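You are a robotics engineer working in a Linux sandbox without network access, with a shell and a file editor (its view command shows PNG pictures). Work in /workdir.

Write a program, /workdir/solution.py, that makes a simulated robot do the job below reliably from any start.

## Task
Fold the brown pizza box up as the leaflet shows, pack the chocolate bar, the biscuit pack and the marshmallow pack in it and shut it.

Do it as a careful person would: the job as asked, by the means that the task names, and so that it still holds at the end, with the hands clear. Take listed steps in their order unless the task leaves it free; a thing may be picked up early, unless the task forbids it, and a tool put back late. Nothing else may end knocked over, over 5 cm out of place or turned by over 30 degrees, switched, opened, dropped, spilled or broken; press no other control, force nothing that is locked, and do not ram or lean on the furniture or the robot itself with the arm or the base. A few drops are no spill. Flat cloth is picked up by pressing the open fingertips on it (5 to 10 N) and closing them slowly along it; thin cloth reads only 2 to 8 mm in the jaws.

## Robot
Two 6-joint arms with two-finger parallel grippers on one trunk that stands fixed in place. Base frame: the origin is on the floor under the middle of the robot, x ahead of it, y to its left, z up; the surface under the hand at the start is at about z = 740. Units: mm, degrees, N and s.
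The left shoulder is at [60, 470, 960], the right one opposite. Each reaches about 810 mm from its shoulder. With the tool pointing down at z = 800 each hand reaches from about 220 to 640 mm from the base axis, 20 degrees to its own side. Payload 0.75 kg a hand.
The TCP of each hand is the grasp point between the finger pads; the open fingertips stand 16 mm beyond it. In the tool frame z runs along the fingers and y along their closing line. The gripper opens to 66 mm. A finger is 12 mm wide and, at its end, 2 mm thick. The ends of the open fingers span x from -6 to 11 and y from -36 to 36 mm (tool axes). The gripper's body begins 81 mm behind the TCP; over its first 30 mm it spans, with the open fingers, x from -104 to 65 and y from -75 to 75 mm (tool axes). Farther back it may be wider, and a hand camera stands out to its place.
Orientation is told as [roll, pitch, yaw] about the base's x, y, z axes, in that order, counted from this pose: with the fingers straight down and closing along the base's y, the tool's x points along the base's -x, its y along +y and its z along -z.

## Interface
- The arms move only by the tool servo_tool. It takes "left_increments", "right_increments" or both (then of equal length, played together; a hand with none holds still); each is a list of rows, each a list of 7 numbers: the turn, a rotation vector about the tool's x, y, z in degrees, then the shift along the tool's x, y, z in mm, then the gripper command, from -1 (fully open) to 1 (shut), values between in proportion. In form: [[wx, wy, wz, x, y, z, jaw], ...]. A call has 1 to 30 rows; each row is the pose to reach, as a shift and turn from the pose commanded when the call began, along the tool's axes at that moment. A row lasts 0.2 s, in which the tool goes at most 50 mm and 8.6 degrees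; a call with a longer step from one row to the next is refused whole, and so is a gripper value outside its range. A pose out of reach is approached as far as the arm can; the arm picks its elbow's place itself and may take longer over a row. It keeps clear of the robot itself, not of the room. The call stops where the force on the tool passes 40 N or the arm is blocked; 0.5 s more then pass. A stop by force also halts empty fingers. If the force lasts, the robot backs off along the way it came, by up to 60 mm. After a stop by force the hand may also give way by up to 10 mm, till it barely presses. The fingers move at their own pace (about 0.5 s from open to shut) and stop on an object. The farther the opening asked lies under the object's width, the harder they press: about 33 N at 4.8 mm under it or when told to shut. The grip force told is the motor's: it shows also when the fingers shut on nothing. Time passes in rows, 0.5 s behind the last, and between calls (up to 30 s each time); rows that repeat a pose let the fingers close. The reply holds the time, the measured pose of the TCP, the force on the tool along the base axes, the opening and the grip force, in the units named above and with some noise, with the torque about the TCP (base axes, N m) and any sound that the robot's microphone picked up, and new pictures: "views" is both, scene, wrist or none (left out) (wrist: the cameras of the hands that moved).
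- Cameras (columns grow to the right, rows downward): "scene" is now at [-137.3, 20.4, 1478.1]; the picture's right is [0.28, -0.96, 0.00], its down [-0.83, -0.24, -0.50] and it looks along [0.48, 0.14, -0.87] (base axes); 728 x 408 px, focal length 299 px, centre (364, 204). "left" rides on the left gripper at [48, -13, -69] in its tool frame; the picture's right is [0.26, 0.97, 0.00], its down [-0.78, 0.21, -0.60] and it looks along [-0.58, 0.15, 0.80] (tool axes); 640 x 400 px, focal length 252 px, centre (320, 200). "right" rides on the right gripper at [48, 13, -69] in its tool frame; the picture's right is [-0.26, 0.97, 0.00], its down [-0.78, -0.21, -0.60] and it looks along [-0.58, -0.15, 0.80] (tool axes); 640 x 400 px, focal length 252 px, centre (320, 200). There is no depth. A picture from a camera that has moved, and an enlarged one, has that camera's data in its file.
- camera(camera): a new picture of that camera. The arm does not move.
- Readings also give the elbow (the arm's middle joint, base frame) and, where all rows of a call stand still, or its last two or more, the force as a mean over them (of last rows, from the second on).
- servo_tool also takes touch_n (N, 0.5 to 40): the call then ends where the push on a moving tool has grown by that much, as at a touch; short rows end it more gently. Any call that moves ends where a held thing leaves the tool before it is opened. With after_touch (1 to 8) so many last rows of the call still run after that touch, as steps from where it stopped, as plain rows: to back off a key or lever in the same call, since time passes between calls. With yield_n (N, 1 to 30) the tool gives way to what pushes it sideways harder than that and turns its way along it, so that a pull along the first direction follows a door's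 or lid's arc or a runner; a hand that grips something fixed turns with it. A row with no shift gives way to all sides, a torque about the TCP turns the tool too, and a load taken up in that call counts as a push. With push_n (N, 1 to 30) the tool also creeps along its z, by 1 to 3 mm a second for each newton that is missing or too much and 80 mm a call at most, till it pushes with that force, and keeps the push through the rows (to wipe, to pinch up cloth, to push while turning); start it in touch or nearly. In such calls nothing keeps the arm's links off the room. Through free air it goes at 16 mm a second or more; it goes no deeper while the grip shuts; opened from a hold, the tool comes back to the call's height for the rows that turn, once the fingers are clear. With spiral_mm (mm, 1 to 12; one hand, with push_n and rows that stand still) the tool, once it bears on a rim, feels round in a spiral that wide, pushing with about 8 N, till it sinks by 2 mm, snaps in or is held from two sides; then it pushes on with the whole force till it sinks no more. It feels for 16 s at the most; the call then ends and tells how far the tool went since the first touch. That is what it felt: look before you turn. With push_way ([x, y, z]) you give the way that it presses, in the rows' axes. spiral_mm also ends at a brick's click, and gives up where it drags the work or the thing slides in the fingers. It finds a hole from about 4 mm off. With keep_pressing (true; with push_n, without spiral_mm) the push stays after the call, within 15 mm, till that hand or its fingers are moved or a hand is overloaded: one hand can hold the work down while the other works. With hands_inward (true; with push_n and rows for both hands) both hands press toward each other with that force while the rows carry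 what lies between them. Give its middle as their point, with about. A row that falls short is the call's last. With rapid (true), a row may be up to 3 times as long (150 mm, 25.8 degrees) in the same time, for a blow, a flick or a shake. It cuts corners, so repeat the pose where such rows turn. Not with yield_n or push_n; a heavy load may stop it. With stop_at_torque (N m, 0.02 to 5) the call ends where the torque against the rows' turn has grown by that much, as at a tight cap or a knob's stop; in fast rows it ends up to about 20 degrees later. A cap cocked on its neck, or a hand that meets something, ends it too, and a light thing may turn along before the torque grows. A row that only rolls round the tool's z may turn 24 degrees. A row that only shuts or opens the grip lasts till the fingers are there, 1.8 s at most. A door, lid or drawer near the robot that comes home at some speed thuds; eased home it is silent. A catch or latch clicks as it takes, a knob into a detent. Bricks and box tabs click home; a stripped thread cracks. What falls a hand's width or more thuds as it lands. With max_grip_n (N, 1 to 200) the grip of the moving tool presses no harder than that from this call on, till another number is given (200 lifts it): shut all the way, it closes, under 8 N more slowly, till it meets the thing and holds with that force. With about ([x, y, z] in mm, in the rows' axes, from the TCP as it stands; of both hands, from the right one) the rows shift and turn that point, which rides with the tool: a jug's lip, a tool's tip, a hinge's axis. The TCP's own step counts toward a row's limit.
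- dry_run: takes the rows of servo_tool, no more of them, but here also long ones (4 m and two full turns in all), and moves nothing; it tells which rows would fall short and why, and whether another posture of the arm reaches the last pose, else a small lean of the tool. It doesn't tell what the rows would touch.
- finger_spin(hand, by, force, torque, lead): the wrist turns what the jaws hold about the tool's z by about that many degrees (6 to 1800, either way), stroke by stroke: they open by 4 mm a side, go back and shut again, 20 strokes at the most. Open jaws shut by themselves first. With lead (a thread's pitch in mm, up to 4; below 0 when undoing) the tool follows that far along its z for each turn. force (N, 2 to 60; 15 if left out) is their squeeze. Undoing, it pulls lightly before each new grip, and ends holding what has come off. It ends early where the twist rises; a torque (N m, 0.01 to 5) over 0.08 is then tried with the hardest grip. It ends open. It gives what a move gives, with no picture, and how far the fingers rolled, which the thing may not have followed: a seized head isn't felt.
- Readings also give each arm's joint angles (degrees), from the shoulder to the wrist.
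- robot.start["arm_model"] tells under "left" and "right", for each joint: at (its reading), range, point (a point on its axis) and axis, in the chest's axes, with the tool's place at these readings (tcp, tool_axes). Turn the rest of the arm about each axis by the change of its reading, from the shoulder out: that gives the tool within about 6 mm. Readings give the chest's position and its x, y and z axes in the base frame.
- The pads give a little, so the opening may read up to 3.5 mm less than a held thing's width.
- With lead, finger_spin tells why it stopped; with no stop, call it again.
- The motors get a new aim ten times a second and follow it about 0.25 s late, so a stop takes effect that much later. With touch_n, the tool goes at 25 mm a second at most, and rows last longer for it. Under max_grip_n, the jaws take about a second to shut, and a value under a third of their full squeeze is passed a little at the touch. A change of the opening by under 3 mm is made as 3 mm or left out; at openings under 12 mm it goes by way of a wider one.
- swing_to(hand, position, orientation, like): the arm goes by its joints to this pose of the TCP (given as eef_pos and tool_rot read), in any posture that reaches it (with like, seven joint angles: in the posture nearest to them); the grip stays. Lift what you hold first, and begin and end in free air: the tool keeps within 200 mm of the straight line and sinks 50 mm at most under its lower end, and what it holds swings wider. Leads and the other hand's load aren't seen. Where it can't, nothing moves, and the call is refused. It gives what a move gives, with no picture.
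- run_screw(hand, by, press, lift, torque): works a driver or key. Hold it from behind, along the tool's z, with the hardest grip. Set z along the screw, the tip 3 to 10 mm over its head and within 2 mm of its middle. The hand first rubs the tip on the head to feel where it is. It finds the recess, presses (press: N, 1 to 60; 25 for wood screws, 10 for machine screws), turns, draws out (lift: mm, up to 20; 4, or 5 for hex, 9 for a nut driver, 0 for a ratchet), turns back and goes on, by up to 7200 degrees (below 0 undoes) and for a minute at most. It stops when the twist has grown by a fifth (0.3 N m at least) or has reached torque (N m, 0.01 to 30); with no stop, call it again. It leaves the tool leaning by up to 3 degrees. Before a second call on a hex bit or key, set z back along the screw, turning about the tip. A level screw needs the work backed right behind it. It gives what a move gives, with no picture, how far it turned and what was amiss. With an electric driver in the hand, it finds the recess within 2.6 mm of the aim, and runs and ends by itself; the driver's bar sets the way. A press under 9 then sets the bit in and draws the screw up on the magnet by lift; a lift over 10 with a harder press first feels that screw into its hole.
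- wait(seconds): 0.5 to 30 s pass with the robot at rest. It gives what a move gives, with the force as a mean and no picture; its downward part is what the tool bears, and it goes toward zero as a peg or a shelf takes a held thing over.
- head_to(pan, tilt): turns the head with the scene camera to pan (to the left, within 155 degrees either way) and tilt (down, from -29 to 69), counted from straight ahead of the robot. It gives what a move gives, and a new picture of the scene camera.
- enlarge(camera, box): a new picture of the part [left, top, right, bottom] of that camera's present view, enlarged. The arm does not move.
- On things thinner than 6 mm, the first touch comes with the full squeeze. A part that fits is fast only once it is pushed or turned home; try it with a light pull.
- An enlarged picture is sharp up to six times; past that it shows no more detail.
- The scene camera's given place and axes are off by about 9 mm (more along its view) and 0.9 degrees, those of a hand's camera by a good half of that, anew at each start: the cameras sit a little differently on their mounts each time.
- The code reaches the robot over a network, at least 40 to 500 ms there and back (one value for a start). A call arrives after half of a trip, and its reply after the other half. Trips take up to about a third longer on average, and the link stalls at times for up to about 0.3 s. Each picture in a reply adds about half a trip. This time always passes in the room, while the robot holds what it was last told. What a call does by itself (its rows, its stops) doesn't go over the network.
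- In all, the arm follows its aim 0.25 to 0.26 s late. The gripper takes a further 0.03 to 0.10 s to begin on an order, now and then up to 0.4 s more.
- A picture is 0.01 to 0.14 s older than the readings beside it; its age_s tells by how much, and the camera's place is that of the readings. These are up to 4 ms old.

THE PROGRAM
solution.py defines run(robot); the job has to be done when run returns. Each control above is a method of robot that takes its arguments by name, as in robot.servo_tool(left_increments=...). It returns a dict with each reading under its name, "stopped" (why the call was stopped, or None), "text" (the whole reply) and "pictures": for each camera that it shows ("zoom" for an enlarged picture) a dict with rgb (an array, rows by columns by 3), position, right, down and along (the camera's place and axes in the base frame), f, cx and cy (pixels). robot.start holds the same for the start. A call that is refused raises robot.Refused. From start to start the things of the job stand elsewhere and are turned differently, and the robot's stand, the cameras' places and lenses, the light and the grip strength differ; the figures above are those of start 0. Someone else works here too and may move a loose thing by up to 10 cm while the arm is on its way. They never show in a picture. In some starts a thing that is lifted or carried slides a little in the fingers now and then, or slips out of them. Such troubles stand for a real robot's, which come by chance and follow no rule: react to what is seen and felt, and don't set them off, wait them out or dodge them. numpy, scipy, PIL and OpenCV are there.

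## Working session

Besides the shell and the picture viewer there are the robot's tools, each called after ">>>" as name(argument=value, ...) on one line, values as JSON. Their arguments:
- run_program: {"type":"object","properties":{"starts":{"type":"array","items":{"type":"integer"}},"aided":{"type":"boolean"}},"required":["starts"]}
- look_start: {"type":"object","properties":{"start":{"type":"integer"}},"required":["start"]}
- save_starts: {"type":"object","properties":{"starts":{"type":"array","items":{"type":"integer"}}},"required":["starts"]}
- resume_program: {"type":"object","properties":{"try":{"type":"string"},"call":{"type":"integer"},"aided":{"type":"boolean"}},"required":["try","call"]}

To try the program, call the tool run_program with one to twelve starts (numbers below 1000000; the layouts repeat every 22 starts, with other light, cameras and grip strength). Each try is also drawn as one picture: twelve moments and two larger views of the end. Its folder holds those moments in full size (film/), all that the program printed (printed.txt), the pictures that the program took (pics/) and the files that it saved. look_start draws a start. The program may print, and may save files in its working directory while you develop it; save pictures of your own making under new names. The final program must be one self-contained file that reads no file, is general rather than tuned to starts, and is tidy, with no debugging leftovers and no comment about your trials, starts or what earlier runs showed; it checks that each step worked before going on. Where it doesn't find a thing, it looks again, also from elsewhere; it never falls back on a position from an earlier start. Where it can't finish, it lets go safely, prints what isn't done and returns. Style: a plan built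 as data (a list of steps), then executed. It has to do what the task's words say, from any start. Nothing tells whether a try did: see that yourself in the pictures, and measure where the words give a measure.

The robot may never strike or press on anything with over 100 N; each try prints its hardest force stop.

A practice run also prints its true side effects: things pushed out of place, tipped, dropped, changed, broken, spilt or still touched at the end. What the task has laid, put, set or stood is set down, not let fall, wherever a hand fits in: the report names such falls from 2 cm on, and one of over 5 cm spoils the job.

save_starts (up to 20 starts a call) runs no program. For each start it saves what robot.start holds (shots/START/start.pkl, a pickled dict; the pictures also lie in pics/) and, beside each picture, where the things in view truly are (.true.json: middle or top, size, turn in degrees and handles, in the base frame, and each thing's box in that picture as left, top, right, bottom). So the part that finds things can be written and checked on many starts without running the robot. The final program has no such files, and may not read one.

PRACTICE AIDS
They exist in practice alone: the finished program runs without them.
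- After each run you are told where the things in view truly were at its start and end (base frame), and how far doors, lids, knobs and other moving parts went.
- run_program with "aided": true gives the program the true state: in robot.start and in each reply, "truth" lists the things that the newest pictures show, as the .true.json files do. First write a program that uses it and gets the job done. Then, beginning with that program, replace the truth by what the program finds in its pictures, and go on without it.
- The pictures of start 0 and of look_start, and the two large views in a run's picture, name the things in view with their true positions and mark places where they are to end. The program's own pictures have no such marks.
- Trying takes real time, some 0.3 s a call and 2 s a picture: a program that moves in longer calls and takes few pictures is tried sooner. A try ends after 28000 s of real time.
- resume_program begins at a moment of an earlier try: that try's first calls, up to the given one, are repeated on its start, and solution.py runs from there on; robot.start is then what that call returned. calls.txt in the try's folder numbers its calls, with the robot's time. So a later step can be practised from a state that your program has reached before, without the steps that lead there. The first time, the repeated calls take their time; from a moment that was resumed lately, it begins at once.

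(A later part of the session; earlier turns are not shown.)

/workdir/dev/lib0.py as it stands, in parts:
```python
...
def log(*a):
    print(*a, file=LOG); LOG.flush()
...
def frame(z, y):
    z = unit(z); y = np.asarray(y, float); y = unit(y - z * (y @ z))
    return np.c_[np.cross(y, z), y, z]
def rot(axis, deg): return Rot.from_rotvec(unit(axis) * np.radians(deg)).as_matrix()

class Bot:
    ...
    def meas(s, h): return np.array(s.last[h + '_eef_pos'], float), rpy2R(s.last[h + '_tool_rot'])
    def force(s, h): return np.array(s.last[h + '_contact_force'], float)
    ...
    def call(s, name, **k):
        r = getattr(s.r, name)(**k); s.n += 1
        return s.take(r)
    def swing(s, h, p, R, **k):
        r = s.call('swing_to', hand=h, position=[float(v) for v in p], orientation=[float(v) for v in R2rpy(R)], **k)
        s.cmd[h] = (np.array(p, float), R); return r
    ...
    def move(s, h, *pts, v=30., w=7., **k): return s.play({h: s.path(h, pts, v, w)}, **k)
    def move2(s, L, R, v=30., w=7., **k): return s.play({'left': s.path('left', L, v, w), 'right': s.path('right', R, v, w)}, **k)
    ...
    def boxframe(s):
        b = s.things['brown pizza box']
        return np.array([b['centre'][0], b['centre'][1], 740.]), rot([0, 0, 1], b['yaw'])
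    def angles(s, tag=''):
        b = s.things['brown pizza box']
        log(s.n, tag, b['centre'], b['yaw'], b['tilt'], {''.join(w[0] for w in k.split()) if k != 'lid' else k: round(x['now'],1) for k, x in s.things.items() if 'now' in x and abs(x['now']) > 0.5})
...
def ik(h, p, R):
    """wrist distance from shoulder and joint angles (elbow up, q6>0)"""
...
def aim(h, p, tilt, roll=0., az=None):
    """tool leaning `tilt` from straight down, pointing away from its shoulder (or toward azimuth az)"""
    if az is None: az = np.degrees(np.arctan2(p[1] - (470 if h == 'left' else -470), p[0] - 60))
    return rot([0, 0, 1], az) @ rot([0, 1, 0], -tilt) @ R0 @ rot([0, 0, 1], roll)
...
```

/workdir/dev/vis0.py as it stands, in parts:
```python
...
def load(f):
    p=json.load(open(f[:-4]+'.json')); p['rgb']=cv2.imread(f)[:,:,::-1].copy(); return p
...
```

```bash
cd /workdir && cat dev/fake.py dev/body.py dev/mont.py dev/vis0.py mk.sh; ls runs shots/0 shots/0/pics; cat shots/0/pics/000_scene.true.json | head -c 5000
```

```text
"""kinematics-only stand-in: python3 dev/fake.py START  (checks reach and python errors of solution.py)"""
import sys,os,pickle,json,copy,numpy as np
os.chdir('/workdir/tmp')
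L={}; exec(open('/workdir/dev/lib0.py').read(),L)
from scipy.spatial.transform import Rotation as Rot
sys.path.insert(0,'/workdir/dev'); import body
class Fake:
    class Refused(Exception): pass
    def __init__(s,n):
        s.start=pickle.load(open(f'/workdir/shots/{n}/start.pkl','rb')); d={}
        for k in (0,3,7,13): pass
        for c in ['scene','left','right']:
            for x in json.load(open(f'/workdir/shots/{n}/pics/000_{c}.true.json'))['things']: d[x['name']]=x
        s.start['truth']=list(d.values()); s.st=dict(s.start); s.n=0; s.t=0; s.w={'left':66,'right':66}
        s.P={h:(np.array(s.st[h+'_eef_pos']),L['rpy2R'](s.st[h+'_tool_rot'])) for h in ('left','right')}
    def chk(s,h,p,R):
        D,q=L['ik'](h,p,R); bad=[]
        if D>598: bad.append('far')
        if q[5]<8 or q[5]>124: bad.append('q6')
        if q[1]>69: bad.append('q2')
        if abs(q[4])>170 or abs(q[6])>172: bad.append('roll')
        o='left' if h=='right' else 'right'
        A=body.cloud(h,p,R,s.w[h]); d=body.clearance(A,body.cloud(o,*s.P[o],s.w[o]))
        if d<20: bad.append(f'hands {d:.0f}')
        if A[0][:,2].min()<755: bad.append(f'table {A[0][:,2].min():.0f}')
        Q=np.vstack(A)
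        if ((Q[:,0]<180)&(Q[:,2]<900)).any(): bad.append('plate')
        s.P[h]=(p,R); s.st[h+'_eef_pos']=list(p); s.st[h+'_tool_rot']=list(L['R2rpy'](R))
        return f'call {s.n} {h} {bad} p{p} D{D:.0f} q{q.round()}' if bad else None
    def out(s):
        r=dict(s.st); r['pictures']=dict(s.start['pictures']); r['pictures']['zoom']=r['pictures']['scene']; return r
    def swing_to(s,hand,position,orientation,like=None):
        s.n+=1; m=s.chk(hand,np.array(position),L['rpy2R'](orientation))
        if m: print(m)
        return s.out()
    def servo_tool(s,**k):
        s.n+=1
        for h in ('left','right'):
            rows=k.get(h+'_increments'); p,R=s.P[h]; ms=[]
            for r in rows or []:
                s.w[h]=33*(1-r[6]); ms.append(s.chk(h,p+R@r[3:6],R@Rot.from_rotvec(np.radians(r[:3])).as_matrix()))
            ms=[m for m in ms if m]
            if ms: print(len(ms),'rows:',ms[-1])
        return s.out()
    def __getattr__(s,name):
        def f(**k): s.n+=1; return s.out()
        return f
G={'__name__':'x'}; exec(compile(open('/workdir/solution.py').read(),'solution.py','exec'),G)
for n in sys.argv[1:]:
    f=Fake(int(n)); G['run'](f); print('start',n,'calls',f.n)
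import numpy as np
from scipy.spatial import cKDTree
def _box(lo,hi,s=12):
    g=[np.linspace(a,b,max(2,int((b-a)/s)+1)) for a,b in zip(lo,hi)]
    P=np.stack(np.meshgrid(*g),-1).reshape(-1,3)
    return P[((P==lo)|(P==hi)).any(1)]
def body(h,w):
    sg=-1 if h=='left' else 1
    P=[_box([-32,-75,-115],[28,75,-81]),_box([-30,-28,-225],[32,28,-115]),_box([-108,-24,-150],[-60,24,-98]),_box([-62,-12,-150],[-30,12,-125]),_box([30,sg*13-10,-90],[66,sg*13+10,-62])]
    F=[]
    for s in (-1,1):
        for d in np.arange(0,98,6.):
            t=min(2+d*.36,25); x0=-4-min(d*.33,22); x1=8+min(d*.42,27)
            for x in np.linspace(x0,x1,2+int(d/20)):
                for y in (0,t): F.append([x,s*(w/2+y),16-d])
    return np.vstack(P),np.array(F)
def cloud(h,p,R,w):
    a,f=body(h,w); return a@R.T+p, f@R.T+p
def clearance(A,Bc):
    return cKDTree(np.vstack(A)).query(np.vstack(Bc))[0].min()
import sys,glob
from PIL import Image, ImageDraw
def mont(files,cols=2,scale=1.0,out='/workdir/tmp/a.png'):
    ims=[Image.open(f).convert('RGB') for f in files]
    W=int(max(i.width for i in ims)*scale);H=int(max(i.height for i in ims)*scale)
    im=Image.new('RGB',(W*cols,H*((len(ims)+cols-1)//cols)))
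    for k,(i,f) in enumerate(zip(ims,files)):
        i=i.point(lambda v:min(255,int(255*(v/255)**0.7)))
        i=i.resize((int(i.width*scale),int(i.height*scale)),Image.LANCZOS)
        ImageDraw.Draw(i).text((3,3),f.split('/')[-1][:-4],fill=(255,255,0))
        im.paste(i,((k%cols)*W,(k//cols)*H))
    im.save(out)
if __name__=='__main__':
    run=sys.argv[1]
    d=sorted(glob.glob('/workdir/runs/*'))[int(run)] if run[0]=='-' else glob.glob(f'/workdir/runs/{int(run):03d}*')[0]
    fs=[]
    for p in sys.argv[4:]: fs+=sorted(glob.glob(f'{d}/pics/{p}.png'))
    fs=[f for f in fs if '/000_' not in f]
    mont(fs,int(sys.argv[2]),float(sys.argv[3]))
import numpy as np, cv2, json, glob
from scipy.spatial.transform import Rotation as Rot
np.set_printoptions(precision=1, suppress=True, linewidth=200)
def load(f):
    p=json.load(open(f[:-4]+'.json')); p['rgb']=cv2.imread(f)[:,:,::-1].copy(); return p
def project(p, P):
    d = np.asarray(P, float) - p['position']; z = d @ np.array(p['along'])
    return np.stack([p['cx'] + p['f'] * (d @ np.array(p['right'])) / z, p['cy'] + p['f'] * (d @ np.array(p['down'])) / z], -1)
def rect(p,c,yaw,s=2,Yr=(-230,400),Xr=(-170,170),z=743):
    Y,X=np.meshgrid(np.arange(Yr[0],Yr[1],1/s),np.arange(Xr[0],Xr[1],1/s)); a=np.radians(yaw)
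    P=np.stack([c[0]+X*np.cos(a)-Y*np.sin(a),c[1]+X*np.sin(a)+Y*np.cos(a),X*0+z],-1)
    uv=project(p,P).astype(np.float32)-0.5
    return cv2.remap(p['rgb'],uv[...,0],uv[...,1],cv2.INTER_CUBIC)
#!/bin/bash
cd /workdir; cat "$@" > solution.py; python3 -m py_compile solution.py
runs:
003_start0
004_start3
005_start1
006_start1
007_start3
008_start3
009_start3
010_start3
011_start3
012_start3
013_start3
014_start3
015_start3
016_start3

shots/0:
pics
start.pkl

shots/0/pics:
000_left.json
000_left.png
000_left.true.json
000_right.json
000_right.png
000_right.true.json
000_scene.json
000_scene.png
000_scene.true.json
{"time_s": 0.0, "things": [{"name": "brown pizza box", "centre": [374.0, -32.0, 741.0], "size": [183.0, 193.0, 3.0], "yaw": 157.0, "tilt": 0, "foot_top_z": [740.0, 743.0], "box": [382, 148, 473, 225]}, {"name": "chocolate bar", "centre": [315.0, 269.0, 748.0], "size": [125.0, 40.0, 17.0], "yaw": -56.0, "tilt": 0, "foot_top_z": [740.0, 757.0], "box": [301, 163, 346, 188]}, {"name": "brown pizza box inside", "top": [373.0, -34.0, 743.0], "size": [156.0, 156.0], "yaw": 157.0}, {"name": "biscuit pack", "centre": [423.0, 298.0, 751.0], "size": [125.0, 42.0, 22.0], "yaw": -69.0, "tilt": 0, "foot_top_z": [740.0, 762.0], "box": [305, 136, 347, 154]}, {"name": "marshmallow pack", "centre": [528.0, 350.0, 751.0], "size": [125.0, 44.0, 22.0], "yaw": 77.0, "tilt": 0, "foot_top_z": [740.0, 762.0], "box": [302, 105, 342, 131]}, {"name": "brown pizza box right side", "centre": [266.0, 14.0, 741.0], "moves": "turns", "axis": [0.39, 0.92, 0.0], "pivot": [290.0, 4.0, 741.0], "now": -0.0, "shut_open": [90.0, 0.0], "box": [372, 188, 439, 234]}, {"name": "brown pizza box right back ear", "centre": [219.0, -99.0, 741.0], "handles": [[214.0, -121.0, 741.0]], "moves": "turns", "axis":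 [-0.92, 0.39, 0.0], "pivot": [229.0, -72.0, 741.0], "now": 0.0, "shut_open": [90.0, 0.0], "box": [432, 225, 457, 240]}, {"name": "brown pizza box back wall", "centre": [326.0, -145.0, 741.0], "moves": "turns", "axis": [-0.92, 0.39, 0.0], "pivot": [336.0, -121.0, 741.0], "now": -0.0, "shut_open": [90.0, 0.0], "box": [440, 181, 488, 236]}, {"name": "brown pizza box right front ear", "centre": [314.0, 126.0, 741.0], "handles": [[327.0, 146.0, 741.0]], "moves": "turns", "axis": [0.92, -0.39, 0.0], "pivot": [302.0, 100.0, 741.0], "now": -0.0, "shut_open": [90.0, 0.0], "box": [359, 178, 383, 199]}, {"name": "brown pizza box front wall", "centre": [422.0, 81.0, 741.0], "moves": "turns", "axis": [0.92, -0.39, 0.0], "pivot": [412.0, 57.0, 741.0], "now": -0.0, "shut_open": [90.0, 0.0], "box": [368, 140, 417, 187]}, {"name": "brown pizza box inner wall", "centre": [444.0, 133.0, 741.0], "handles": [[451.0, 149.0, 741.0]], "moves": "turns", "axis": [0.92, -0.39, 0.0], "pivot": [434.0, 110.0, 741.0], "now": 0.0, "shut_open": [90.0, 0.0], "box": [356, 133, 402, 176]}, {"name": "brown pizza box wall top", "centre": [433.0, 107.0, 741.0], "moves": "turns", "axis": [0.92, -0.39, 0.0], "pivot": [431.0, 104.0, 741.0], "now": 0.0, "shut_open": [90.0, 0.0], "box": [368, 140, 403, 177]}, {"name": "brown pizza box left side", "centre": [482.0, -78.0, 741.0], "moves": "turns", "axis": [-0.39, -0.92, 0.0], "pivot": [458.0, -68.0, 741.0], "now": 0.0, "shut_open": [90.0, 0.0], "box": [419, 139, 480, 180]}, {"name": "brown pizza box right lid wing", "centre": [181.0, -214.0, 741.0], "handles": [[163.0, -219.0, 741.0]], "moves": "turns", "axis": [0.39, 0.92, 0.0], "pivot": [201.0, -219.0, 741.0], "now": 0.0, "shut_open": [90.0, 0.0]}, {"name": "brown pizza box left back ear", "centre": [434.0, -190.0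, 741.0], "handles": [[416.0, -206.0, 741.0]], "moves": "turns", "axis": [-0.92, 0.39, 0.0], "pivot": [446.0, -164.0, 741.0], "now": 0.0, "shut_open": [90.0, 0.0], "box": [472, 170, 496, 190]}, {"name": "brown pizza box lid", "centre": [281.0, -252.0, 741.0], "moves": "turns", "axis": [-0.92, 0.39, 0.0], "pivot": [317.0, -168.0, 741.0], "now": -0.0, "shut_open": [90.0, 0.0], "box": [457, 191, 549, 259]}]}
```

```bash
cd /workdir && ls tmp start0 start0/pics runs/003_start0 runs/003_start0/pics; cat runs/016_start3/log.txt; cat runs/014_start3/log.txt
```

```text
runs/003_start0:
calls.txt
film
film.png
pics
printed.txt
solution.py

runs/003_start0/pics:
000_left.json
000_left.png
000_right.json
000_right.png
000_scene.json
000_scene.png
003_scene.json
003_scene.png
004_zoom.json
004_zoom.png
005_zoom.json
005_zoom.png
006_zoom.json
006_zoom.png
007_zoom.json
007_zoom.png
008_zoom.json
008_zoom.png
009_zoom.json
009_zoom.png

start0:
pics

start0/pics:
000_left.json
000_left.png
000_right.json
000_right.png
000_scene.json
000_scene.png

tmp:
a.png
log.txt
m0.png
m1.png
5 touch l p [493.  -16.8 761.2] dp [15.2 -7.  31.3] dR [-2.4 -2.5  0.7] F [-3.4  6.6 25.7] w 0.0
in tip [137.9 -10.8  -0.1] dp [ 27.9 -10.8  -2.4] F [19.3 16.5  4.6] Fl [-4.1 -4.9 21.2]
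9       [489.0, -33.0, 741.0] -180.0 0 {}
14 tip [137.5  -8.5   1.4] dp [ 27.5  -8.5 -10.9] F [12.1  8.5 -0.9] Fl [-4.  -4.7 22.9]
10       [489.0, -33.0, 741.0] -180.0 0 {}
20 tip [137.   -7.3   1.9] dp [ 27.   -7.3 -16.4] F [10.7  5.7 -4.2] Fl [-3.2 -4.9 22.9]
11       [489.0, -33.0, 741.0] -180.0 0 {}
rel tip [144.5   1.9   8.7] dp [-0.5  1.9 -9.6] F [-4.1 -6.6 -3.3] Fl [ 0.3 -7.1 23.1]
12       [489.0, -33.0, 741.0] -180.0 0 {}
in tip [126.5  -6.3  -0.4] dp [36.5 -6.3 -3. ] F [13.  12.4  4.6] Fl [-0.3 -5.6 22.4]
15       [489.0, -33.0, 741.0] -180.0 0 {}
14 tip [126.7  -6.    1. ] dp [ 36.7  -6.  -11.6] F [ 7.9  4.7 -3.7] Fl [-0.1 -5.3 23.9]
16       [489.0, -33.0, 741.0] -180.0 0 {'rs': 1.6}
20 tip [126.6  -5.7   1.9] dp [ 36.6  -5.7 -16.7] F [ 5.3 -0.2 -4.5] Fl [-0.1 -4.7 23.4]
17       [489.0, -33.0, 741.0] -180.0 0 {'rs': 2.8}
26 tip [119.   -0.9   7.6] dp [ 29.   -0.9 -17. ] F [-0.4 -1.4 -3.2] Fl [ 0.8 -5.9 24. ]
18       [489.0, -33.0, 741.0] -180.0 0 {'rs': 0.8}
rel tip [162.5   1.2  14.3] dp [ 17.5   1.2 -10.3] F [-4.8 -7.1 -3.3] Fl [-0.1 -6.1 24.1]
19       [489.0, -33.0, 741.0] -180.0 0 {'rs': 0.8}
5 touch l p [359.3 -12.1 764.6] dp [ 5.6 -9.1 21.5] dR [-2.3 -1.1 -0. ] F [-1.6  3.5 20.3] w 0.0
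down tip [116.8 162.   -0.4] dp [-1.2 -4.   7.6] F [-6.1 -5.7 13.5]
8       [479.0, -52.0, 742.0] -179.0 0 {}
in tip [111.3 148.6  -0.5] dp [-6.7 14.6  2.9] F [ -7.  -14.9  11.2]
9       [480.0, -46.0, 742.0] -178.0 0 {}
16 tip [111.6 147.2   3.5] dp [-6.4 13.2 -9.1] F [ 1.6 -6.  -3.7]
11       [480.0, -46.0, 742.0] -178.0 0 {'rbe': 4.0}
22 tip [112.  146.2  10.7] dp [-6.  12.2 -7.9] F [ 1.1 -4.7 -3.1]
12       [480.0, -46.0, 742.0] -178.0 0 {'rbe': 11.1}
28 tip [121.8 134.1  18.3] dp [ 3.8  0.1 -6.3] F [ 0.3  1.5 -4.1]
13       [480.0, -46.0, 742.0] -178.0 0 {}
(128, 28) tip [122.4 129.3  20.1] dp [ 4.4  1.3 -7.9] F [ 0.7  0.4 -4.4]
14       [480.0, -46.0, 742.0] -178.0 0 {}
(115, 38) tip [121.6 116.7  30. ] dp [ 3.6  1.7 -8. ] F [-0.6 -0.2 -3.9]
15       [480.0, -46.0, 742.0] -178.0 0 {}
16   rel [480.0, -46.0, 742.0] -178.0 0 {}
(100, 42) tip [119.2 101.1  40.5] dp [ 1.2  1.1 -1.5] F [-2.9 -2.3 -1.7]
17       [480.0, -46.0, 742.0] -178.0 0 {}
18   rel [480.0, -46.0, 742.0] -178.0 0 {}
(85, 42) tip [118.3  84.8  45.3] dp [ 0.3 -0.2  3.3] F [-3.5 -2.9  1. ]
19       [480.0, -46.0, 742.0] -178.0 0 {}
20   rel [480.0, -46.0, 742.0] -178.0 0 {}
(65, 38) tip [118.1  65.3  40.6] dp [0.1 0.3 2.6] F [-3.3 -2.8  0.9]
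21       [480.0, -46.0, 742.0] -178.0 0 {}
22   rel [480.0, -46.0, 742.0] -178.0 0 {}
24 30s [480.0, -46.0, 742.0] -178.0 0 {}
26 30s [480.0, -46.0, 742.0] -178.0 0 {}
```

View /workdir/start0/pics/000_scene.png

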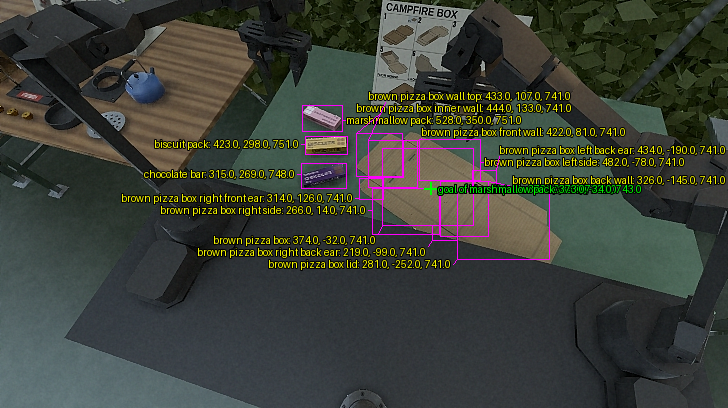

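```bash
cd /workdir && python3 dev/mont.py 3 2 1.0 '00[4-9]_zoom' && python3 -c "
from PIL import Image; print(Image.open('tmp/a.png').size)"
```

```text
(1456, 1224)
```

View /workdir/tmp/a.png

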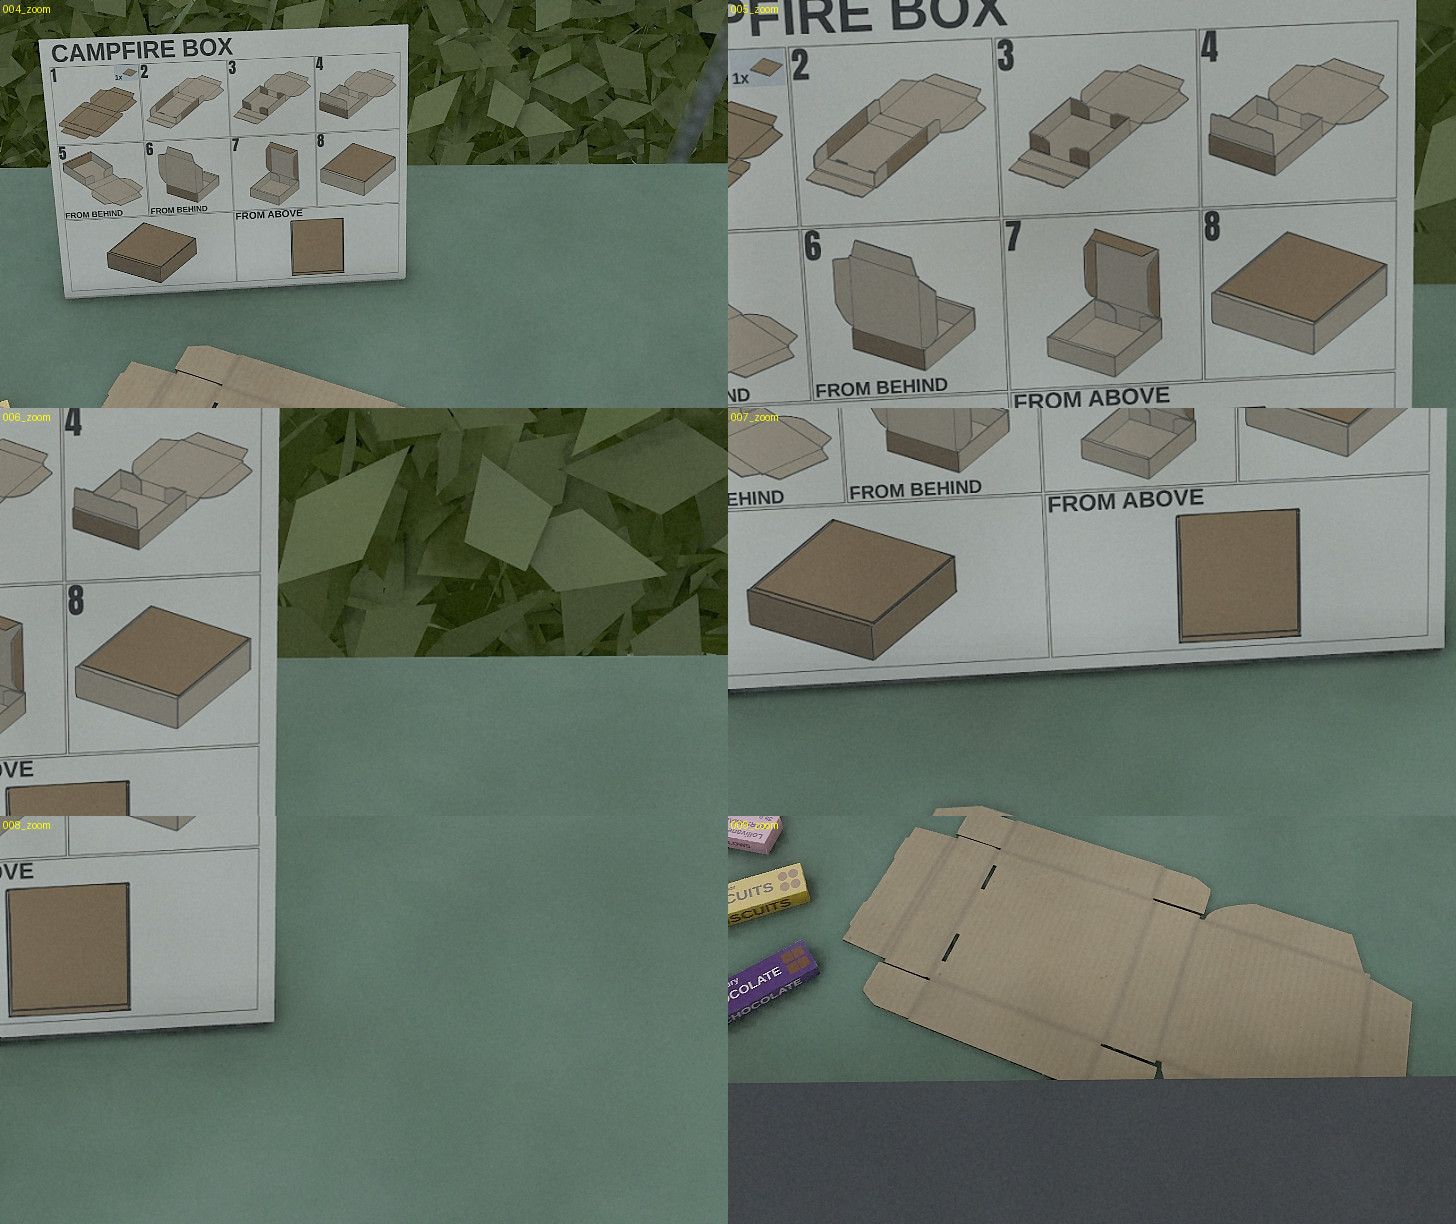

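```bash
cd /workdir && sed -i 's/RL=aim(.left.,W(0,0,0),52,az=-90)/RL=aim("left",W(0,0,0),47,az=-90)/' dev/e10.py && ./mk.sh dev/lib0.py dev/e10.py && python3 dev/fake.py 3
```

```text
5 rows: call 5 left ['table 721'] p[502.   -2.  726.7] D558 q[ 36.  66.   0.  57.  61.  43. -95.]
13 rows: call 7 left ['table 721'] p[502.   -2.  726.7] D558 q[ 36.  66.   0.  57.  61.  43. -95.]
8 rows: call 8 left ['table 721'] p[502.   -2.  726.7] D558 q[ 36.  66.   0.  57.  61.  43. -95.]
15 rows: call 9 left ['table 721'] p[502.   -2.  726.7] D558 q[ 36.  66.   0.  57.  61.  43. -95.]
10 rows: call 10 left ['table 721'] p[502.   -2.  726.7] D558 q[ 36.  66.   0.  57.  61.  43. -95.]
6 rows: call 11 left ['table 721'] p[502.   -2.  726.7] D558 q[ 36.  66.   0.  57.  61.  43. -95.]
10 rows: call 12 left ['table 721'] p[502.   -2.  726.7] D558 q[ 36.  66.   0.  57.  61.  43. -95.]
2 rows: call 13 left ['table 721'] p[502.   -2.  726.7] D558 q[ 36.  66.   0.  57.  61.  43. -95.]
8 rows: call 14 left ['table 721'] p[502.   -2.  726.7] D558 q[ 36.  66.   0.  57.  61.  43. -95.]
18 rows: call 15 left ['table 721'] p[502.   -2.  726.7] D558 q[ 36.  66.   0.  57.  61.  43. -95.]
3 rows: call 15 right ['hands 13'] p[408.7 -29.5 755.5] D541 q[ 55.  53.   0.  65. -10.  57. -31.]
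10 rows: call 16 left ['hands 13', 'table 721'] p[502.   -2.  726.7] D558 q[ 36.  66.   0.  57.  61.  43. -95.]
10 rows: call 16 right ['hands 11'] p[408.7 -29.5 765.5] D541 q[ 55.  52.   0.  65. -10.  58. -31.]
6 rows: call 17 left ['hands 11', 'table 721'] p[502.   -2.  726.7] D558 q[ 36.  66.   0.  57.  61.  43. -95.]
6 rows: call 17 right ['hands 10'] p[408.7 -29.5 771.5] D541 q[ 55.  51.   0.  65. -10.  58. -31.]
13 rows: call 18 left ['hands 10', 'table 721'] p[502.   -2.  726.7] D558 q[ 36.  66.   0.  57.  61.  43. -95.]
2 rows: call 18 right ['hands 18'] p[400.7 -29.5 771.5] D536 q[ 55.  50.   0.  67. -10.  58. -30.]
start 3 calls 18
```

>>> run_program(starts=[3], aided=true)

```text
start 3: the program ran to its end; ended at 56 s after 22 calls; force stops 0; side effects: treat box is still touched; picture: runs/017_start3/film.png
truly, at the start (base frame, mm): brown pizza box middle [472.0, -42.0, 741.0], turned -180.0 degrees; chocolate bar middle [362.0, 315.0, 748.0], turned -61.0 degrees; brown pizza box inside top [472.0, -44.0, 743.0], turned -180.0 degrees; biscuit pack middle [511.0, 312.0, 751.0], turned -92.0 degrees; marshmallow pack middle [621.0, 256.0, 751.0], turned 51.0 degrees; brown pizza box right side middle [355.0, -43.0, 741.0], turned to 0.0 degrees (shut 90.0, open 0.0); brown pizza box right back ear middle [356.0, -165.0, 741.0], turned to 0.0 degrees (shut 90.0, open 0.0); brown pizza box back wall middle [473.0, -165.0, 741.0], turned to -0.0 degrees (shut 90.0, open 0.0); brown pizza box right front ear middle [354.0, 79.0, 741.0], turned to -0.0 degrees (shut 90.0, open 0.0); brown pizza box right lid wing middle [367.0, -286.0, 741.0], turned to 0.0 degrees (shut 90.0, open 0.0); brown pizza box front wall middle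 [471.0, 80.0, 741.0], turned to -0.0 degrees (shut 90.0, open 0.0); brown pizza box inner wall middle [471.0, 137.0, 741.0], turned to 0.0 degrees (shut 90.0, open 0.0); brown pizza box wall top middle [471.0, 109.0, 741.0], turned to -0.0 degrees (shut 90.0, open 0.0); brown pizza box lid middle [474.0, -282.0, 741.0], turned to -0.0 degrees (shut 90.0, open 0.0); brown pizza box left side middle [589.0, -41.0, 741.0], turned to 0.0 degrees (shut 90.0, open 0.0); brown pizza box left back ear middle [590.0, -163.0, 741.0], turned to 0.0 degrees (shut 90.0, open 0.0)
truly, at the end (base frame, mm): brown pizza box middle [490.0, -36.0, 741.0], turned 177.0 degrees; chocolate bar middle [362.0, 315.0, 748.0], turned -61.0 degrees; brown pizza box inside top [489.0, -38.0, 743.0], turned 177.0 degrees; biscuit pack middle [511.0, 312.0, 751.0], turned -92.0 degrees; marshmallow pack middle [621.0, 256.0, 751.0], turned 51.0 degrees; brown pizza box right side middle [373.0, -30.0, 741.0], turned to 0.0 degrees (shut 90.0, open 0.0); brown pizza box left side middle [607.0, -43.0, 742.0], turned to 0.4 degrees (shut 90.0, open 0.0); brown pizza box front wall middle [497.0, 86.0, 742.0], turned to 0.0 degrees (shut 90.0, open 0.0); brown pizza box right back ear middle [366.0, -151.0, 742.0], turned to 0.0 degrees (shut 90.0, open 0.0); brown pizza box wall top middle [498.0, 115.0, 742.0], turned to -0.0 degrees (shut 90.0, open 0.0); brown pizza box right front ear middle [380.0, 93.0, 742.0], turned to 0.0 degrees (shut 90.0, open 0.0); brown pizza box back wall middle [482.0, -158.0, 741.0], turned to 0.0 degrees (shut 90.0, open 0.0); brown pizza box inner wall middle [500.0, 143.0, 742.0], turned to -0.0 degrees (shut 90.0, open 0.0); brown pizza box left back ear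 middle [599.0, -165.0, 742.0], turned to 0.0 degrees (shut 90.0, open 0.0); brown pizza box right lid wing middle [368.0, -272.0, 742.0], turned to 0.0 degrees (shut 90.0, open 0.0); box leaflet middle [728.0, -134.0, 873.0], turned -91.0 degrees
truly, parts that move: brown pizza box right side turns from 90 (shut) to 0 (open) degrees: 0 at the start, 0 to 6.2 on the way, 0 at the end; brown pizza box right back ear turns from 90 (shut) to 0 (open) degrees: 0 at the start, 0 to 0 on the way, 0 at the end; brown pizza box back wall turns from 90 (shut) to 0 (open) degrees: -0 at the start, -0 to -0 on the way, 0 at the end; brown pizza box right front ear turns from 90 (shut) to 0 (open) degrees: -0 at the start, -0 to -0 on the way, 0 at the end; brown pizza box right lid wing turns from 90 (shut) to 0 (open) degrees: 0 at the start, 0 to 0 on the way, 0 at the end; brown pizza box front wall turns from 90 (shut) to 0 (open) degrees: -0 at the start, -0 to -0 on the way, 0 at the end; brown pizza box inner wall turns from 90 (shut) to 0 (open) degrees: 0 at the start, 0 to 0 on the way, -0 at the end; brown pizza box wall top turns from 90 (shut) to 0 (open) degrees: -0 at the start, -0 to -0 on the way, -0 at the end
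```

```bash
cd /workdir && cat $(ls -d runs/* | tail -1)/log.txt
```

```text
5 touch l p [511.3 -13.6 763.1] dp [  9.3 -11.6  36.4] dR [-2.8 -1.9  0.7] F [-3.3  3.7 24.2] w 0.0
in tip [135.3 -24.   -0.5] dp [ 30.3 -14.   -3. ] F [14.8 10.5  1.8] Fl [ 0.5 -0.8 24.3]
9       [479.0, -40.0, 741.0] 178.0 0 {}
14 tip [135.  -23.7   1.6] dp [ 30.  -13.7 -10.9] F [ 9.7  2.1 -1.2] Fl [ 0.8 -0.1 25.2]
10       [479.0, -40.0, 741.0] 178.0 0 {'rs': 2.5}
20 tip [134.9 -23.4   2.7] dp [ 29.9 -13.4 -15.8] F [ 6.7 -1.5 -4.2] Fl [-0.4 -0.5 24.3]
11       [479.0, -40.0, 741.0] 178.0 0 {'rs': 3.8}
26 tip [133.9 -21.8   4.7] dp [ 28.9 -11.8 -19.8] F [ 5.7 -3.9 -5.8] Fl [ 0.4 -0.3 25.2]
12       [480.0, -40.0, 741.0] 179.0 0 {'rs': 6.2}
32 tip [108.2  -5.9  15.5] dp [  3.2   4.1 -15. ] F [-0.5 -1.  -3.1] Fl [-0.1  0.3 24. ]
13       [480.0, -40.0, 741.0] 179.0 0 {}
rel tip [145.4  -7.9  19.7] dp [  0.4   2.1 -10.8] F [-4.6 -7.3 -2.5] Fl [-0.1 -0.6 24.4]
14       [480.0, -40.0, 741.0] 179.0 0 {}
in tip [126.1 -25.9  -0.7] dp [ 33.1 -15.9  -3.2] F [14.5  9.8  2.3] Fl [-0.7  0.  23.9]
17       [488.0, -36.0, 741.0] 176.0 0 {}
14 tip [125.6 -26.    0.3] dp [ 32.6 -16.  -12.2] F [ 9.5  0.3 -2. ] Fl [ 0.5  0.9 24. ]
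18       [489.0, -36.0, 741.0] 176.0 0 {'rs': 1.0}
20 tip [125.3 -25.7   2.5] dp [ 32.3 -15.7 -16. ] F [ 8.1 -1.2 -3.8] Fl [-0.4 -0.2 23.2]
19       [489.0, -36.0, 741.0] 176.0 0 {'rs': 3.7}
26 tip [124.6 -24.3   4.6] dp [ 31.6 -14.3 -19.9] F [ 5.1 -4.9 -5.6] Fl [-0.6 -0.2 23.9]
20       [489.0, -36.0, 741.0] 177.0 0 {'rs': 6.2}
32 tip [93.4 -3.1 15.4] dp [  0.4   6.9 -15.1] F [-1.3  0.2 -3. ] Fl [ 0.2 -0.  25.3]
21       [490.0, -36.0, 741.0] 177.0 0 {}
rel tip [146.   -7.9  19.9] dp [  1.    2.1 -10.6] F [-5.1 -7.4 -3.1] Fl [ 0.5  0.6 24.6]
22       [490.0, -36.0, 741.0] 177.0 0 {}
```

```bash
cd /workdir
cat > dev/e11.py <<'E'
def main(b):
    c,B=b.boxframe()
    W=lambda *P: c+B@np.array(P,float)
    D=B@[-1,0,0]; up=np.array([0,0,1.]); h='right'
    def Rt(t):
        t=np.radians(t); return frame(D*np.sin(t)-up*np.cos(t),D*np.cos(t)+up*np.sin(t))   # +y finger is the inner one
    def tcp(P,R,y=0): return W(*P)-R@[2.5,y,16]
    def st(tag):
        p,R=b.meas(h); w=b.last[h+'_grip_width']
        log(tag,'out',B.T@(p+R@[2.5,-w/2,16]-c),'in',B.T@(p+R@[2.5,w/2,16]-c),'dp',B.T@(p-b.cmd[h][0]),'F',B.T@b.force(h),'T',np.round(100*B.T@b.last[h+'_wrist_torque']),'w',w,'g',b.last[h+'_grasp_force'])
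    b.call('head_to',pan=0,tilt=55)
    R=Rt(10)
    b.swing(h,tcp((160,40,60),R,-33),R)
    b.move(h,(tcp((160,40,-9),R,-33),R,-1),v=8); st('down')
    p0=b.cmd[h][0].copy(); p0[2]=b.meas(h)[0][2]-3
    b.move(h,(p0,),(p0+D*25,),v=4,views='both'); st('in'); b.angles()
    p,Rm=b.meas(h); O=B.T@(p+Rm@[2.5,-33,16]-c)
    b.move(h,(tcp(O+[0,0,-18],R,-33),R),v=4); st('press')
    for t in (6,3,1,-1,-3,-5,-7,-9):
        R=Rt(t); b.move(h,(tcp(O+[0,0,-18],R,-33),R),(None,),w=1,views='wrist' if t in(3,-3,-9) else None); st(t)
    b.call('camera',camera='scene'); b.angles()
E
./mk.sh dev/lib0.py dev/e11.py && python3 dev/fake.py 3
```

```text
start 3 calls 14
```

>>> run_program(starts=[3], aided=true)

```text
start 3: the program ran to its end; ended at 24 s after 14 calls; force stops 1, the hardest at 40 N; side effects: treat box right side is still touched; picture: runs/018_start3/film.png
truly, at the start (base frame, mm): brown pizza box middle [472.0, -42.0, 741.0], turned -180.0 degrees; chocolate bar middle [362.0, 315.0, 748.0], turned -61.0 degrees; brown pizza box inside top [472.0, -44.0, 743.0], turned -180.0 degrees; biscuit pack middle [511.0, 312.0, 751.0], turned -92.0 degrees; marshmallow pack middle [621.0, 256.0, 751.0], turned 51.0 degrees; brown pizza box right side middle [355.0, -43.0, 741.0], turned to 0.0 degrees (shut 90.0, open 0.0); brown pizza box right back ear middle [356.0, -165.0, 741.0], turned to 0.0 degrees (shut 90.0, open 0.0); brown pizza box back wall middle [473.0, -165.0, 741.0], turned to -0.0 degrees (shut 90.0, open 0.0); brown pizza box right front ear middle [354.0, 79.0, 741.0], turned to -0.0 degrees (shut 90.0, open 0.0); brown pizza box right lid wing middle [367.0, -286.0, 741.0], turned to 0.0 degrees (shut 90.0,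 open 0.0); brown pizza box front wall middle [471.0, 80.0, 741.0], turned to -0.0 degrees (shut 90.0, open 0.0); brown pizza box inner wall middle [471.0, 137.0, 741.0], turned to 0.0 degrees (shut 90.0, open 0.0); brown pizza box wall top middle [471.0, 109.0, 741.0], turned to -0.0 degrees (shut 90.0, open 0.0); brown pizza box lid middle [474.0, -282.0, 741.0], turned to -0.0 degrees (shut 90.0, open 0.0); brown pizza box left side middle [589.0, -41.0, 741.0], turned to 0.0 degrees (shut 90.0, open 0.0); brown pizza box left back ear middle [590.0, -163.0, 741.0], turned to 0.0 degrees (shut 90.0, open 0.0)
truly, at the end (base frame, mm): brown pizza box middle [476.0, -40.0, 741.0], turned 180.0 degrees; chocolate bar middle [362.0, 315.0, 748.0], turned -61.0 degrees; brown pizza box inside top [476.0, -42.0, 743.0], turned 180.0 degrees; biscuit pack middle [511.0, 312.0, 751.0], turned -92.0 degrees; marshmallow pack middle [621.0, 256.0, 751.0], turned 51.0 degrees; brown pizza box right side middle [359.0, -39.0, 741.0], turned to 0.0 degrees (shut 90.0, open 0.0); brown pizza box right back ear middle [358.0, -161.0, 742.0], turned to 0.0 degrees (shut 90.0, open 0.0); brown pizza box back wall middle [475.0, -162.0, 742.0], turned to 0.0 degrees (shut 90.0, open 0.0); brown pizza box right front ear middle [360.0, 83.0, 742.0], turned to 0.0 degrees (shut 90.0, open 0.0); brown pizza box right lid wing middle [367.0, -282.0, 742.0], turned to 0.0 degrees (shut 90.0, open 0.0); brown pizza box front wall middle [477.0, 82.0, 742.0], turned to -0.0 degrees (shut 90.0, open 0.0); brown pizza box wall top middle [477.0, 111.0, 742.0], turned to 0.0 degrees (shut 90.0, open 0.0); brown pizza box lid middle [474.0, -279.0, 742.0], turned to -0.0 degrees (shut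 90.0, open 0.0); brown pizza box left side middle [593.0, -41.0, 742.0], turned to 0.0 degrees (shut 90.0, open 0.0); brown pizza box inner wall middle [477.0, 140.0, 742.0], turned to 0.0 degrees (shut 90.0, open 0.0); brown pizza box left front ear middle [594.0, 82.0, 742.0], turned to -0.0 degrees (shut 90.0, open 0.0)
truly, parts that move: brown pizza box right side turns from 90 (shut) to 0 (open) degrees: 0 at the start, 0 to 0 on the way, 0 at the end; brown pizza box right back ear turns from 90 (shut) to 0 (open) degrees: 0 at the start, 0 to 0 on the way, 0 at the end; brown pizza box back wall turns from 90 (shut) to 0 (open) degrees: -0 at the start, -0 to -0 on the way, 0 at the end; brown pizza box right front ear turns from 90 (shut) to 0 (open) degrees: -0 at the start, -0 to -0 on the way, 0 at the end; brown pizza box right lid wing turns from 90 (shut) to 0 (open) degrees: 0 at the start, 0 to 0 on the way, 0 at the end; brown pizza box front wall turns from 90 (shut) to 0 (open) degrees: -0 at the start, -0 to -0 on the way, -0 at the end; brown pizza box inner wall turns from 90 (shut) to 0 (open) degrees: 0 at the start, 0 to 0 on the way, 0 at the end; brown pizza box wall top turns from 90 (shut) to 0 (open) degrees: -0 at the start, -0 to -0 on the way, 0 at the end
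```

```bash
cd /workdir && cat $(ls -d runs/* | tail -1)/log.txt; python3 dev/mont.py -1 2 1.0 '*right'
```

```text
down out [160.7  42.6   0.4] in [95.8 40.9 11.6] dp [0.6 1.6 9.3] F [ 7.3 10.  26.4] T [  25. -116.   27.] w 65.9 g 0.1
   STOP 4 stopped in row 9 (right hand): the force on the tool passed its limit at 40 N (the readings are from after the
in out [159.9  42.3   0.4] in [95.  35.8  9.9] dp [-0.  -1.4  2.3] F [ 0.1 -0.8  6.6] T [ -3. -30.  13.] w 65.9 g 0.1
4  [472.0, -42.0, 741.0] -180.0 0 {}
press out [159.4  42.3   0.4] in [94.7 34.5 10.2] dp [-1.  -4.2 17.3] F [ 6.2  7.6 25.2] T [  19. -113.   25.] w 65.9 g 0.1
6 out [159.5  42.7  -0.1] in [94.3 35.1  6.2] dp [-0.6 -3.7 17.2] F [ 7.3 12.  22.1] T [ -8. -73.  39.] w 65.9 g 0.1
3 out [157.   38.7   0.4] in [92.2 33.4  3.6] dp [-2.6 -6.5 17.9] F [ 7.5  9.8 18.9] T [-16.  68.  -5.] w 65.0 g 0.1
1 out [156.6  38.9   2.7] in [91.8 33.7  3.8] dp [-2.9 -6.3 20.3] F [ 6.7  9.5 19.5] T [-18.  65. -12.] w 65.0 g 0.0
-1 out [155.9  38.7   4.3] in [91.6 33.8  3.2] dp [-3.4 -6.4 22. ] F [ 8.7 10.9 24. ] T [-15.  79. -11.] w 64.5 g 0.0
-3 out [155.2  38.5   6.9] in [91.4 33.8  3.5] dp [-3.9 -6.5 24.5] F [ 8.7 13.  25.8] T [-14.  78. -14.] w 64.1 g 0.0
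-5 out [154.5  38.    8.1] in [91.  33.7  2.9] dp [-4.4 -6.8 26. ] F [10.3 12.9 27.5] T [-11.  82. -17.] w 63.8 g 0.0
-7 out [153.5  37.3  10.5] in [90.5 33.3  3.1] dp [-5.3 -7.3 28.4] F [11.5 14.3 29.9] T [ -7.  86. -21.] w 63.6 g 0.0
-9 out [152.5  36.9  12.2] in [90.1 33.   2.9] dp [-6.1 -7.7 30.3] F [11.4 15.3 31.4] T [ -6.  87. -20.] w 63.3 g 0.0
14  [476.0, -40.0, 742.0] 180.0 0 {}
```

View /workdir/tmp/a.png

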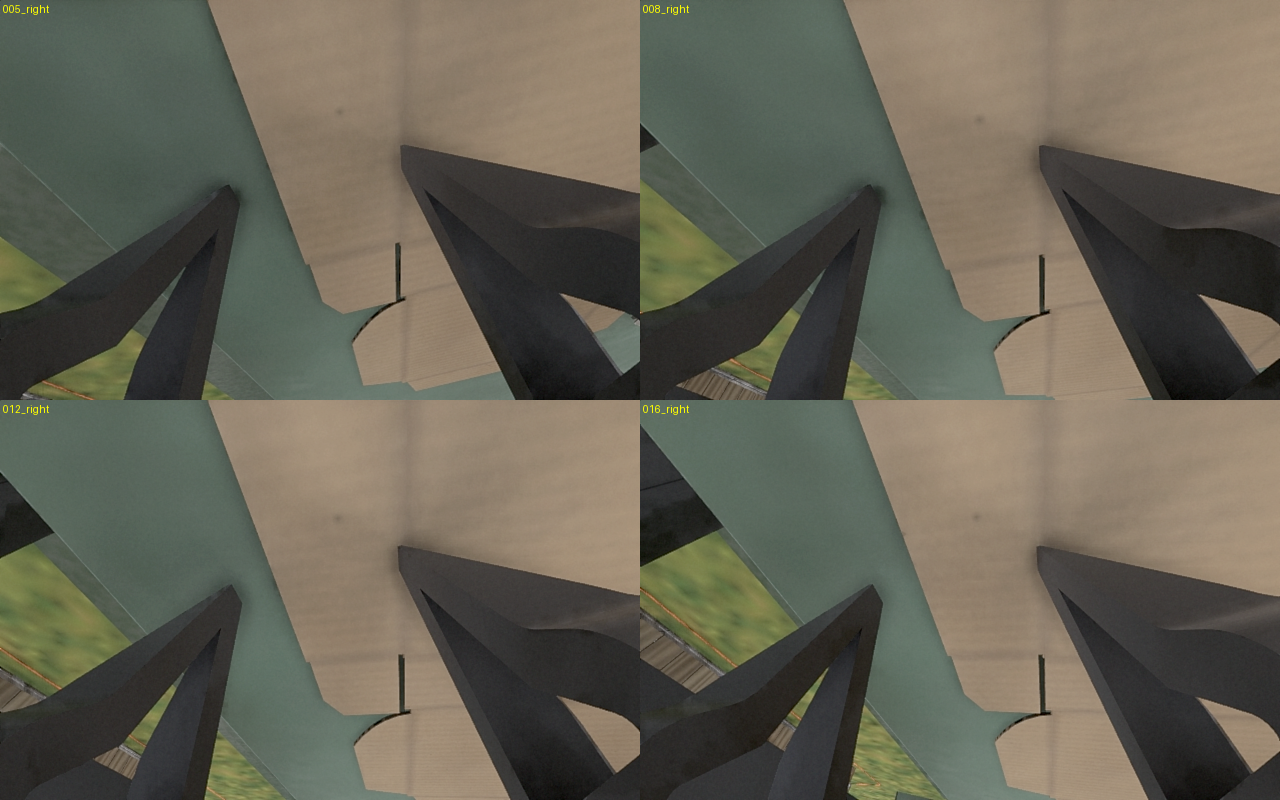

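```bash
cd /workdir
cat > dev/e12.py <<'E'
def main(b):
    rng=np.random.default_rng(1); data=[]
    def rec():
        data.append({h:dict(pc=b.cmd[h][0],Rc=b.cmd[h][1],p=b.meas(h)[0],R=b.meas(h)[1],F=b.force(h),T=np.array(b.last[h+'_wrist_torque']),q=np.array(b.last[h+'_joint angles'])) for h in b.cmd})
    rec()
    for k in range(8):
        base={}
        for h,sg in (('left',1),('right',-1)):
            while True:
                p=np.array([rng.uniform(330,560),sg*rng.uniform(150,260),rng.uniform(850,900)])
                R=aim(h,p,rng.uniform(0,45),rng.uniform(-90,90),az=-sg*rng.uniform(30,100))
                D,q=ik(h,p,R)
                if D<560 and 25<q[5]<110 and abs(q[6])<140 and abs(q[4])<120: break
            base[h]=(p,R)
        b.move2([base['left']],[base['right']]); rec()
        for i in range(12):
            T={}
            for h in base:
                s=rng.choice([3,8,25])
                p,R=b.cmd[h]; p=p+rng.normal(size=3)*s*.6; p=base[h][0]+np.clip(p-base[h][0],-30,30)
                R=Rot.from_rotvec(np.radians(rng.normal(size=3)*s*.15)).as_matrix()@R
                T[h]=(p,R)
            b.move2([T['left']],[T['right']],v=10,w=3); rec()
        b.call('wait',seconds=3); rec()
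    pickle.dump(dict(data=data,model=b.r.start['arm_model']),open('id.pkl','wb'))
E
./mk.sh dev/lib0.py dev/e12.py && python3 dev/fake.py 3; cat dev/kin.py; python3 -c "
import pickle,json
s=pickle.load(open('/workdir/shots/3/start.pkl','rb')); print(json.dumps(s['arm_model']['right'])); print([k for k in s])"
```

```text
start 3 calls 112
import numpy as np, pickle
from scipy.spatial.transform import Rotation as Rot
np.set_printoptions(precision=1, suppress=True, linewidth=200)
s=pickle.load(open('/workdir/shots/0/start.pkl','rb'))
M=s['arm_model']
def fk(h,q,pts=False):
    m=M[h]; R=np.eye(3); t=np.zeros(3); P=[]
    for i in range(7):
        a=np.array(m['axis'][i]); p=np.array(m['point'][i]); P.append(R@p+t+[0,0,960])
        if not a.any(): continue
        Ri=Rot.from_rotvec(a/np.linalg.norm(a)*np.radians(q[i]-m['at'][i])).as_matrix()
        t=t+R@(p-Ri@p); R=R@Ri
    out=R@np.array(m['tcp'])+t+[0,0,960], R@np.array(m['tool_axes']).T
    return out+(np.array(P),) if pts else out
if __name__=='__main__':
    for h in M:
        for q in ([0,0,0,90,0,0,0],[0,0,0,90,0,90,0],[10,0,0,90,0,90,0],[0,10,0,90,0,90,0],[0,0,0,100,0,90,0],[0,0,0,90,10,90,0],[0,0,0,90,0,90,10]):
            p,R,P=fk(h,q,True); print(h,q,p,(R.T*100).ravel().round())
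        print(fk(h,[0,0,0,90,0,0,0],True)[2])
{"at": [53.91, 25.62, 0.0, 63.61, 0.01, 91.75, 53.65], "range": [[-175.0, 175.0], [-104.0, 70.0], [0.0, 0.0], [2.0, 178.0], [-175.0, 175.0], [-105.0, 126.0], [-175.0, 175.0]], "point": [[60.0, -470.0, -48.0], [60.0, -470.0, 0.0], [60.0, -470.0, 0.0], [168.0, -321.8, 244.8], [285.9, -160.2, 247.5], [344.8, -79.4, 248.8], [343.7, -80.8, 144.1]], "axis": [[0.0, 0.0, 1.0], [-0.808, 0.5891, 0.0], [0.0, 0.0, 0.0], [-0.808, 0.5891, 0.0], [0.5891, 0.808, 0.0135], [-0.8081, 0.5891, 0.0001], [-0.0101, -0.0137, -0.9999]], "slides": [false, false, false, false, false, false, false], "tcp": [342.8, -82.1, 49.1], "tool_axes": [[-1.0, -0.0037, 0.0094], [-0.0038, 0.9999, -0.0136], [-0.0093, -0.0137, -0.9999]]}
['stopped', 'text', 'time_s', 'left_eef_pos', 'left_tool_rot', 'left_contact_force', 'left_wrist_torque', 'left_grip_width', 'left_grasp_force', 'left_joint angles', 'left_elbow', 'right_eef_pos', 'right_tool_rot', 'right_contact_force', 'right_wrist_torque', 'right_grip_width', 'right_grasp_force', 'right_joint angles', 'right_elbow', 'chest position', 'chest axes', 'head pan, tilt', 'pictures', 'arm_model']
```

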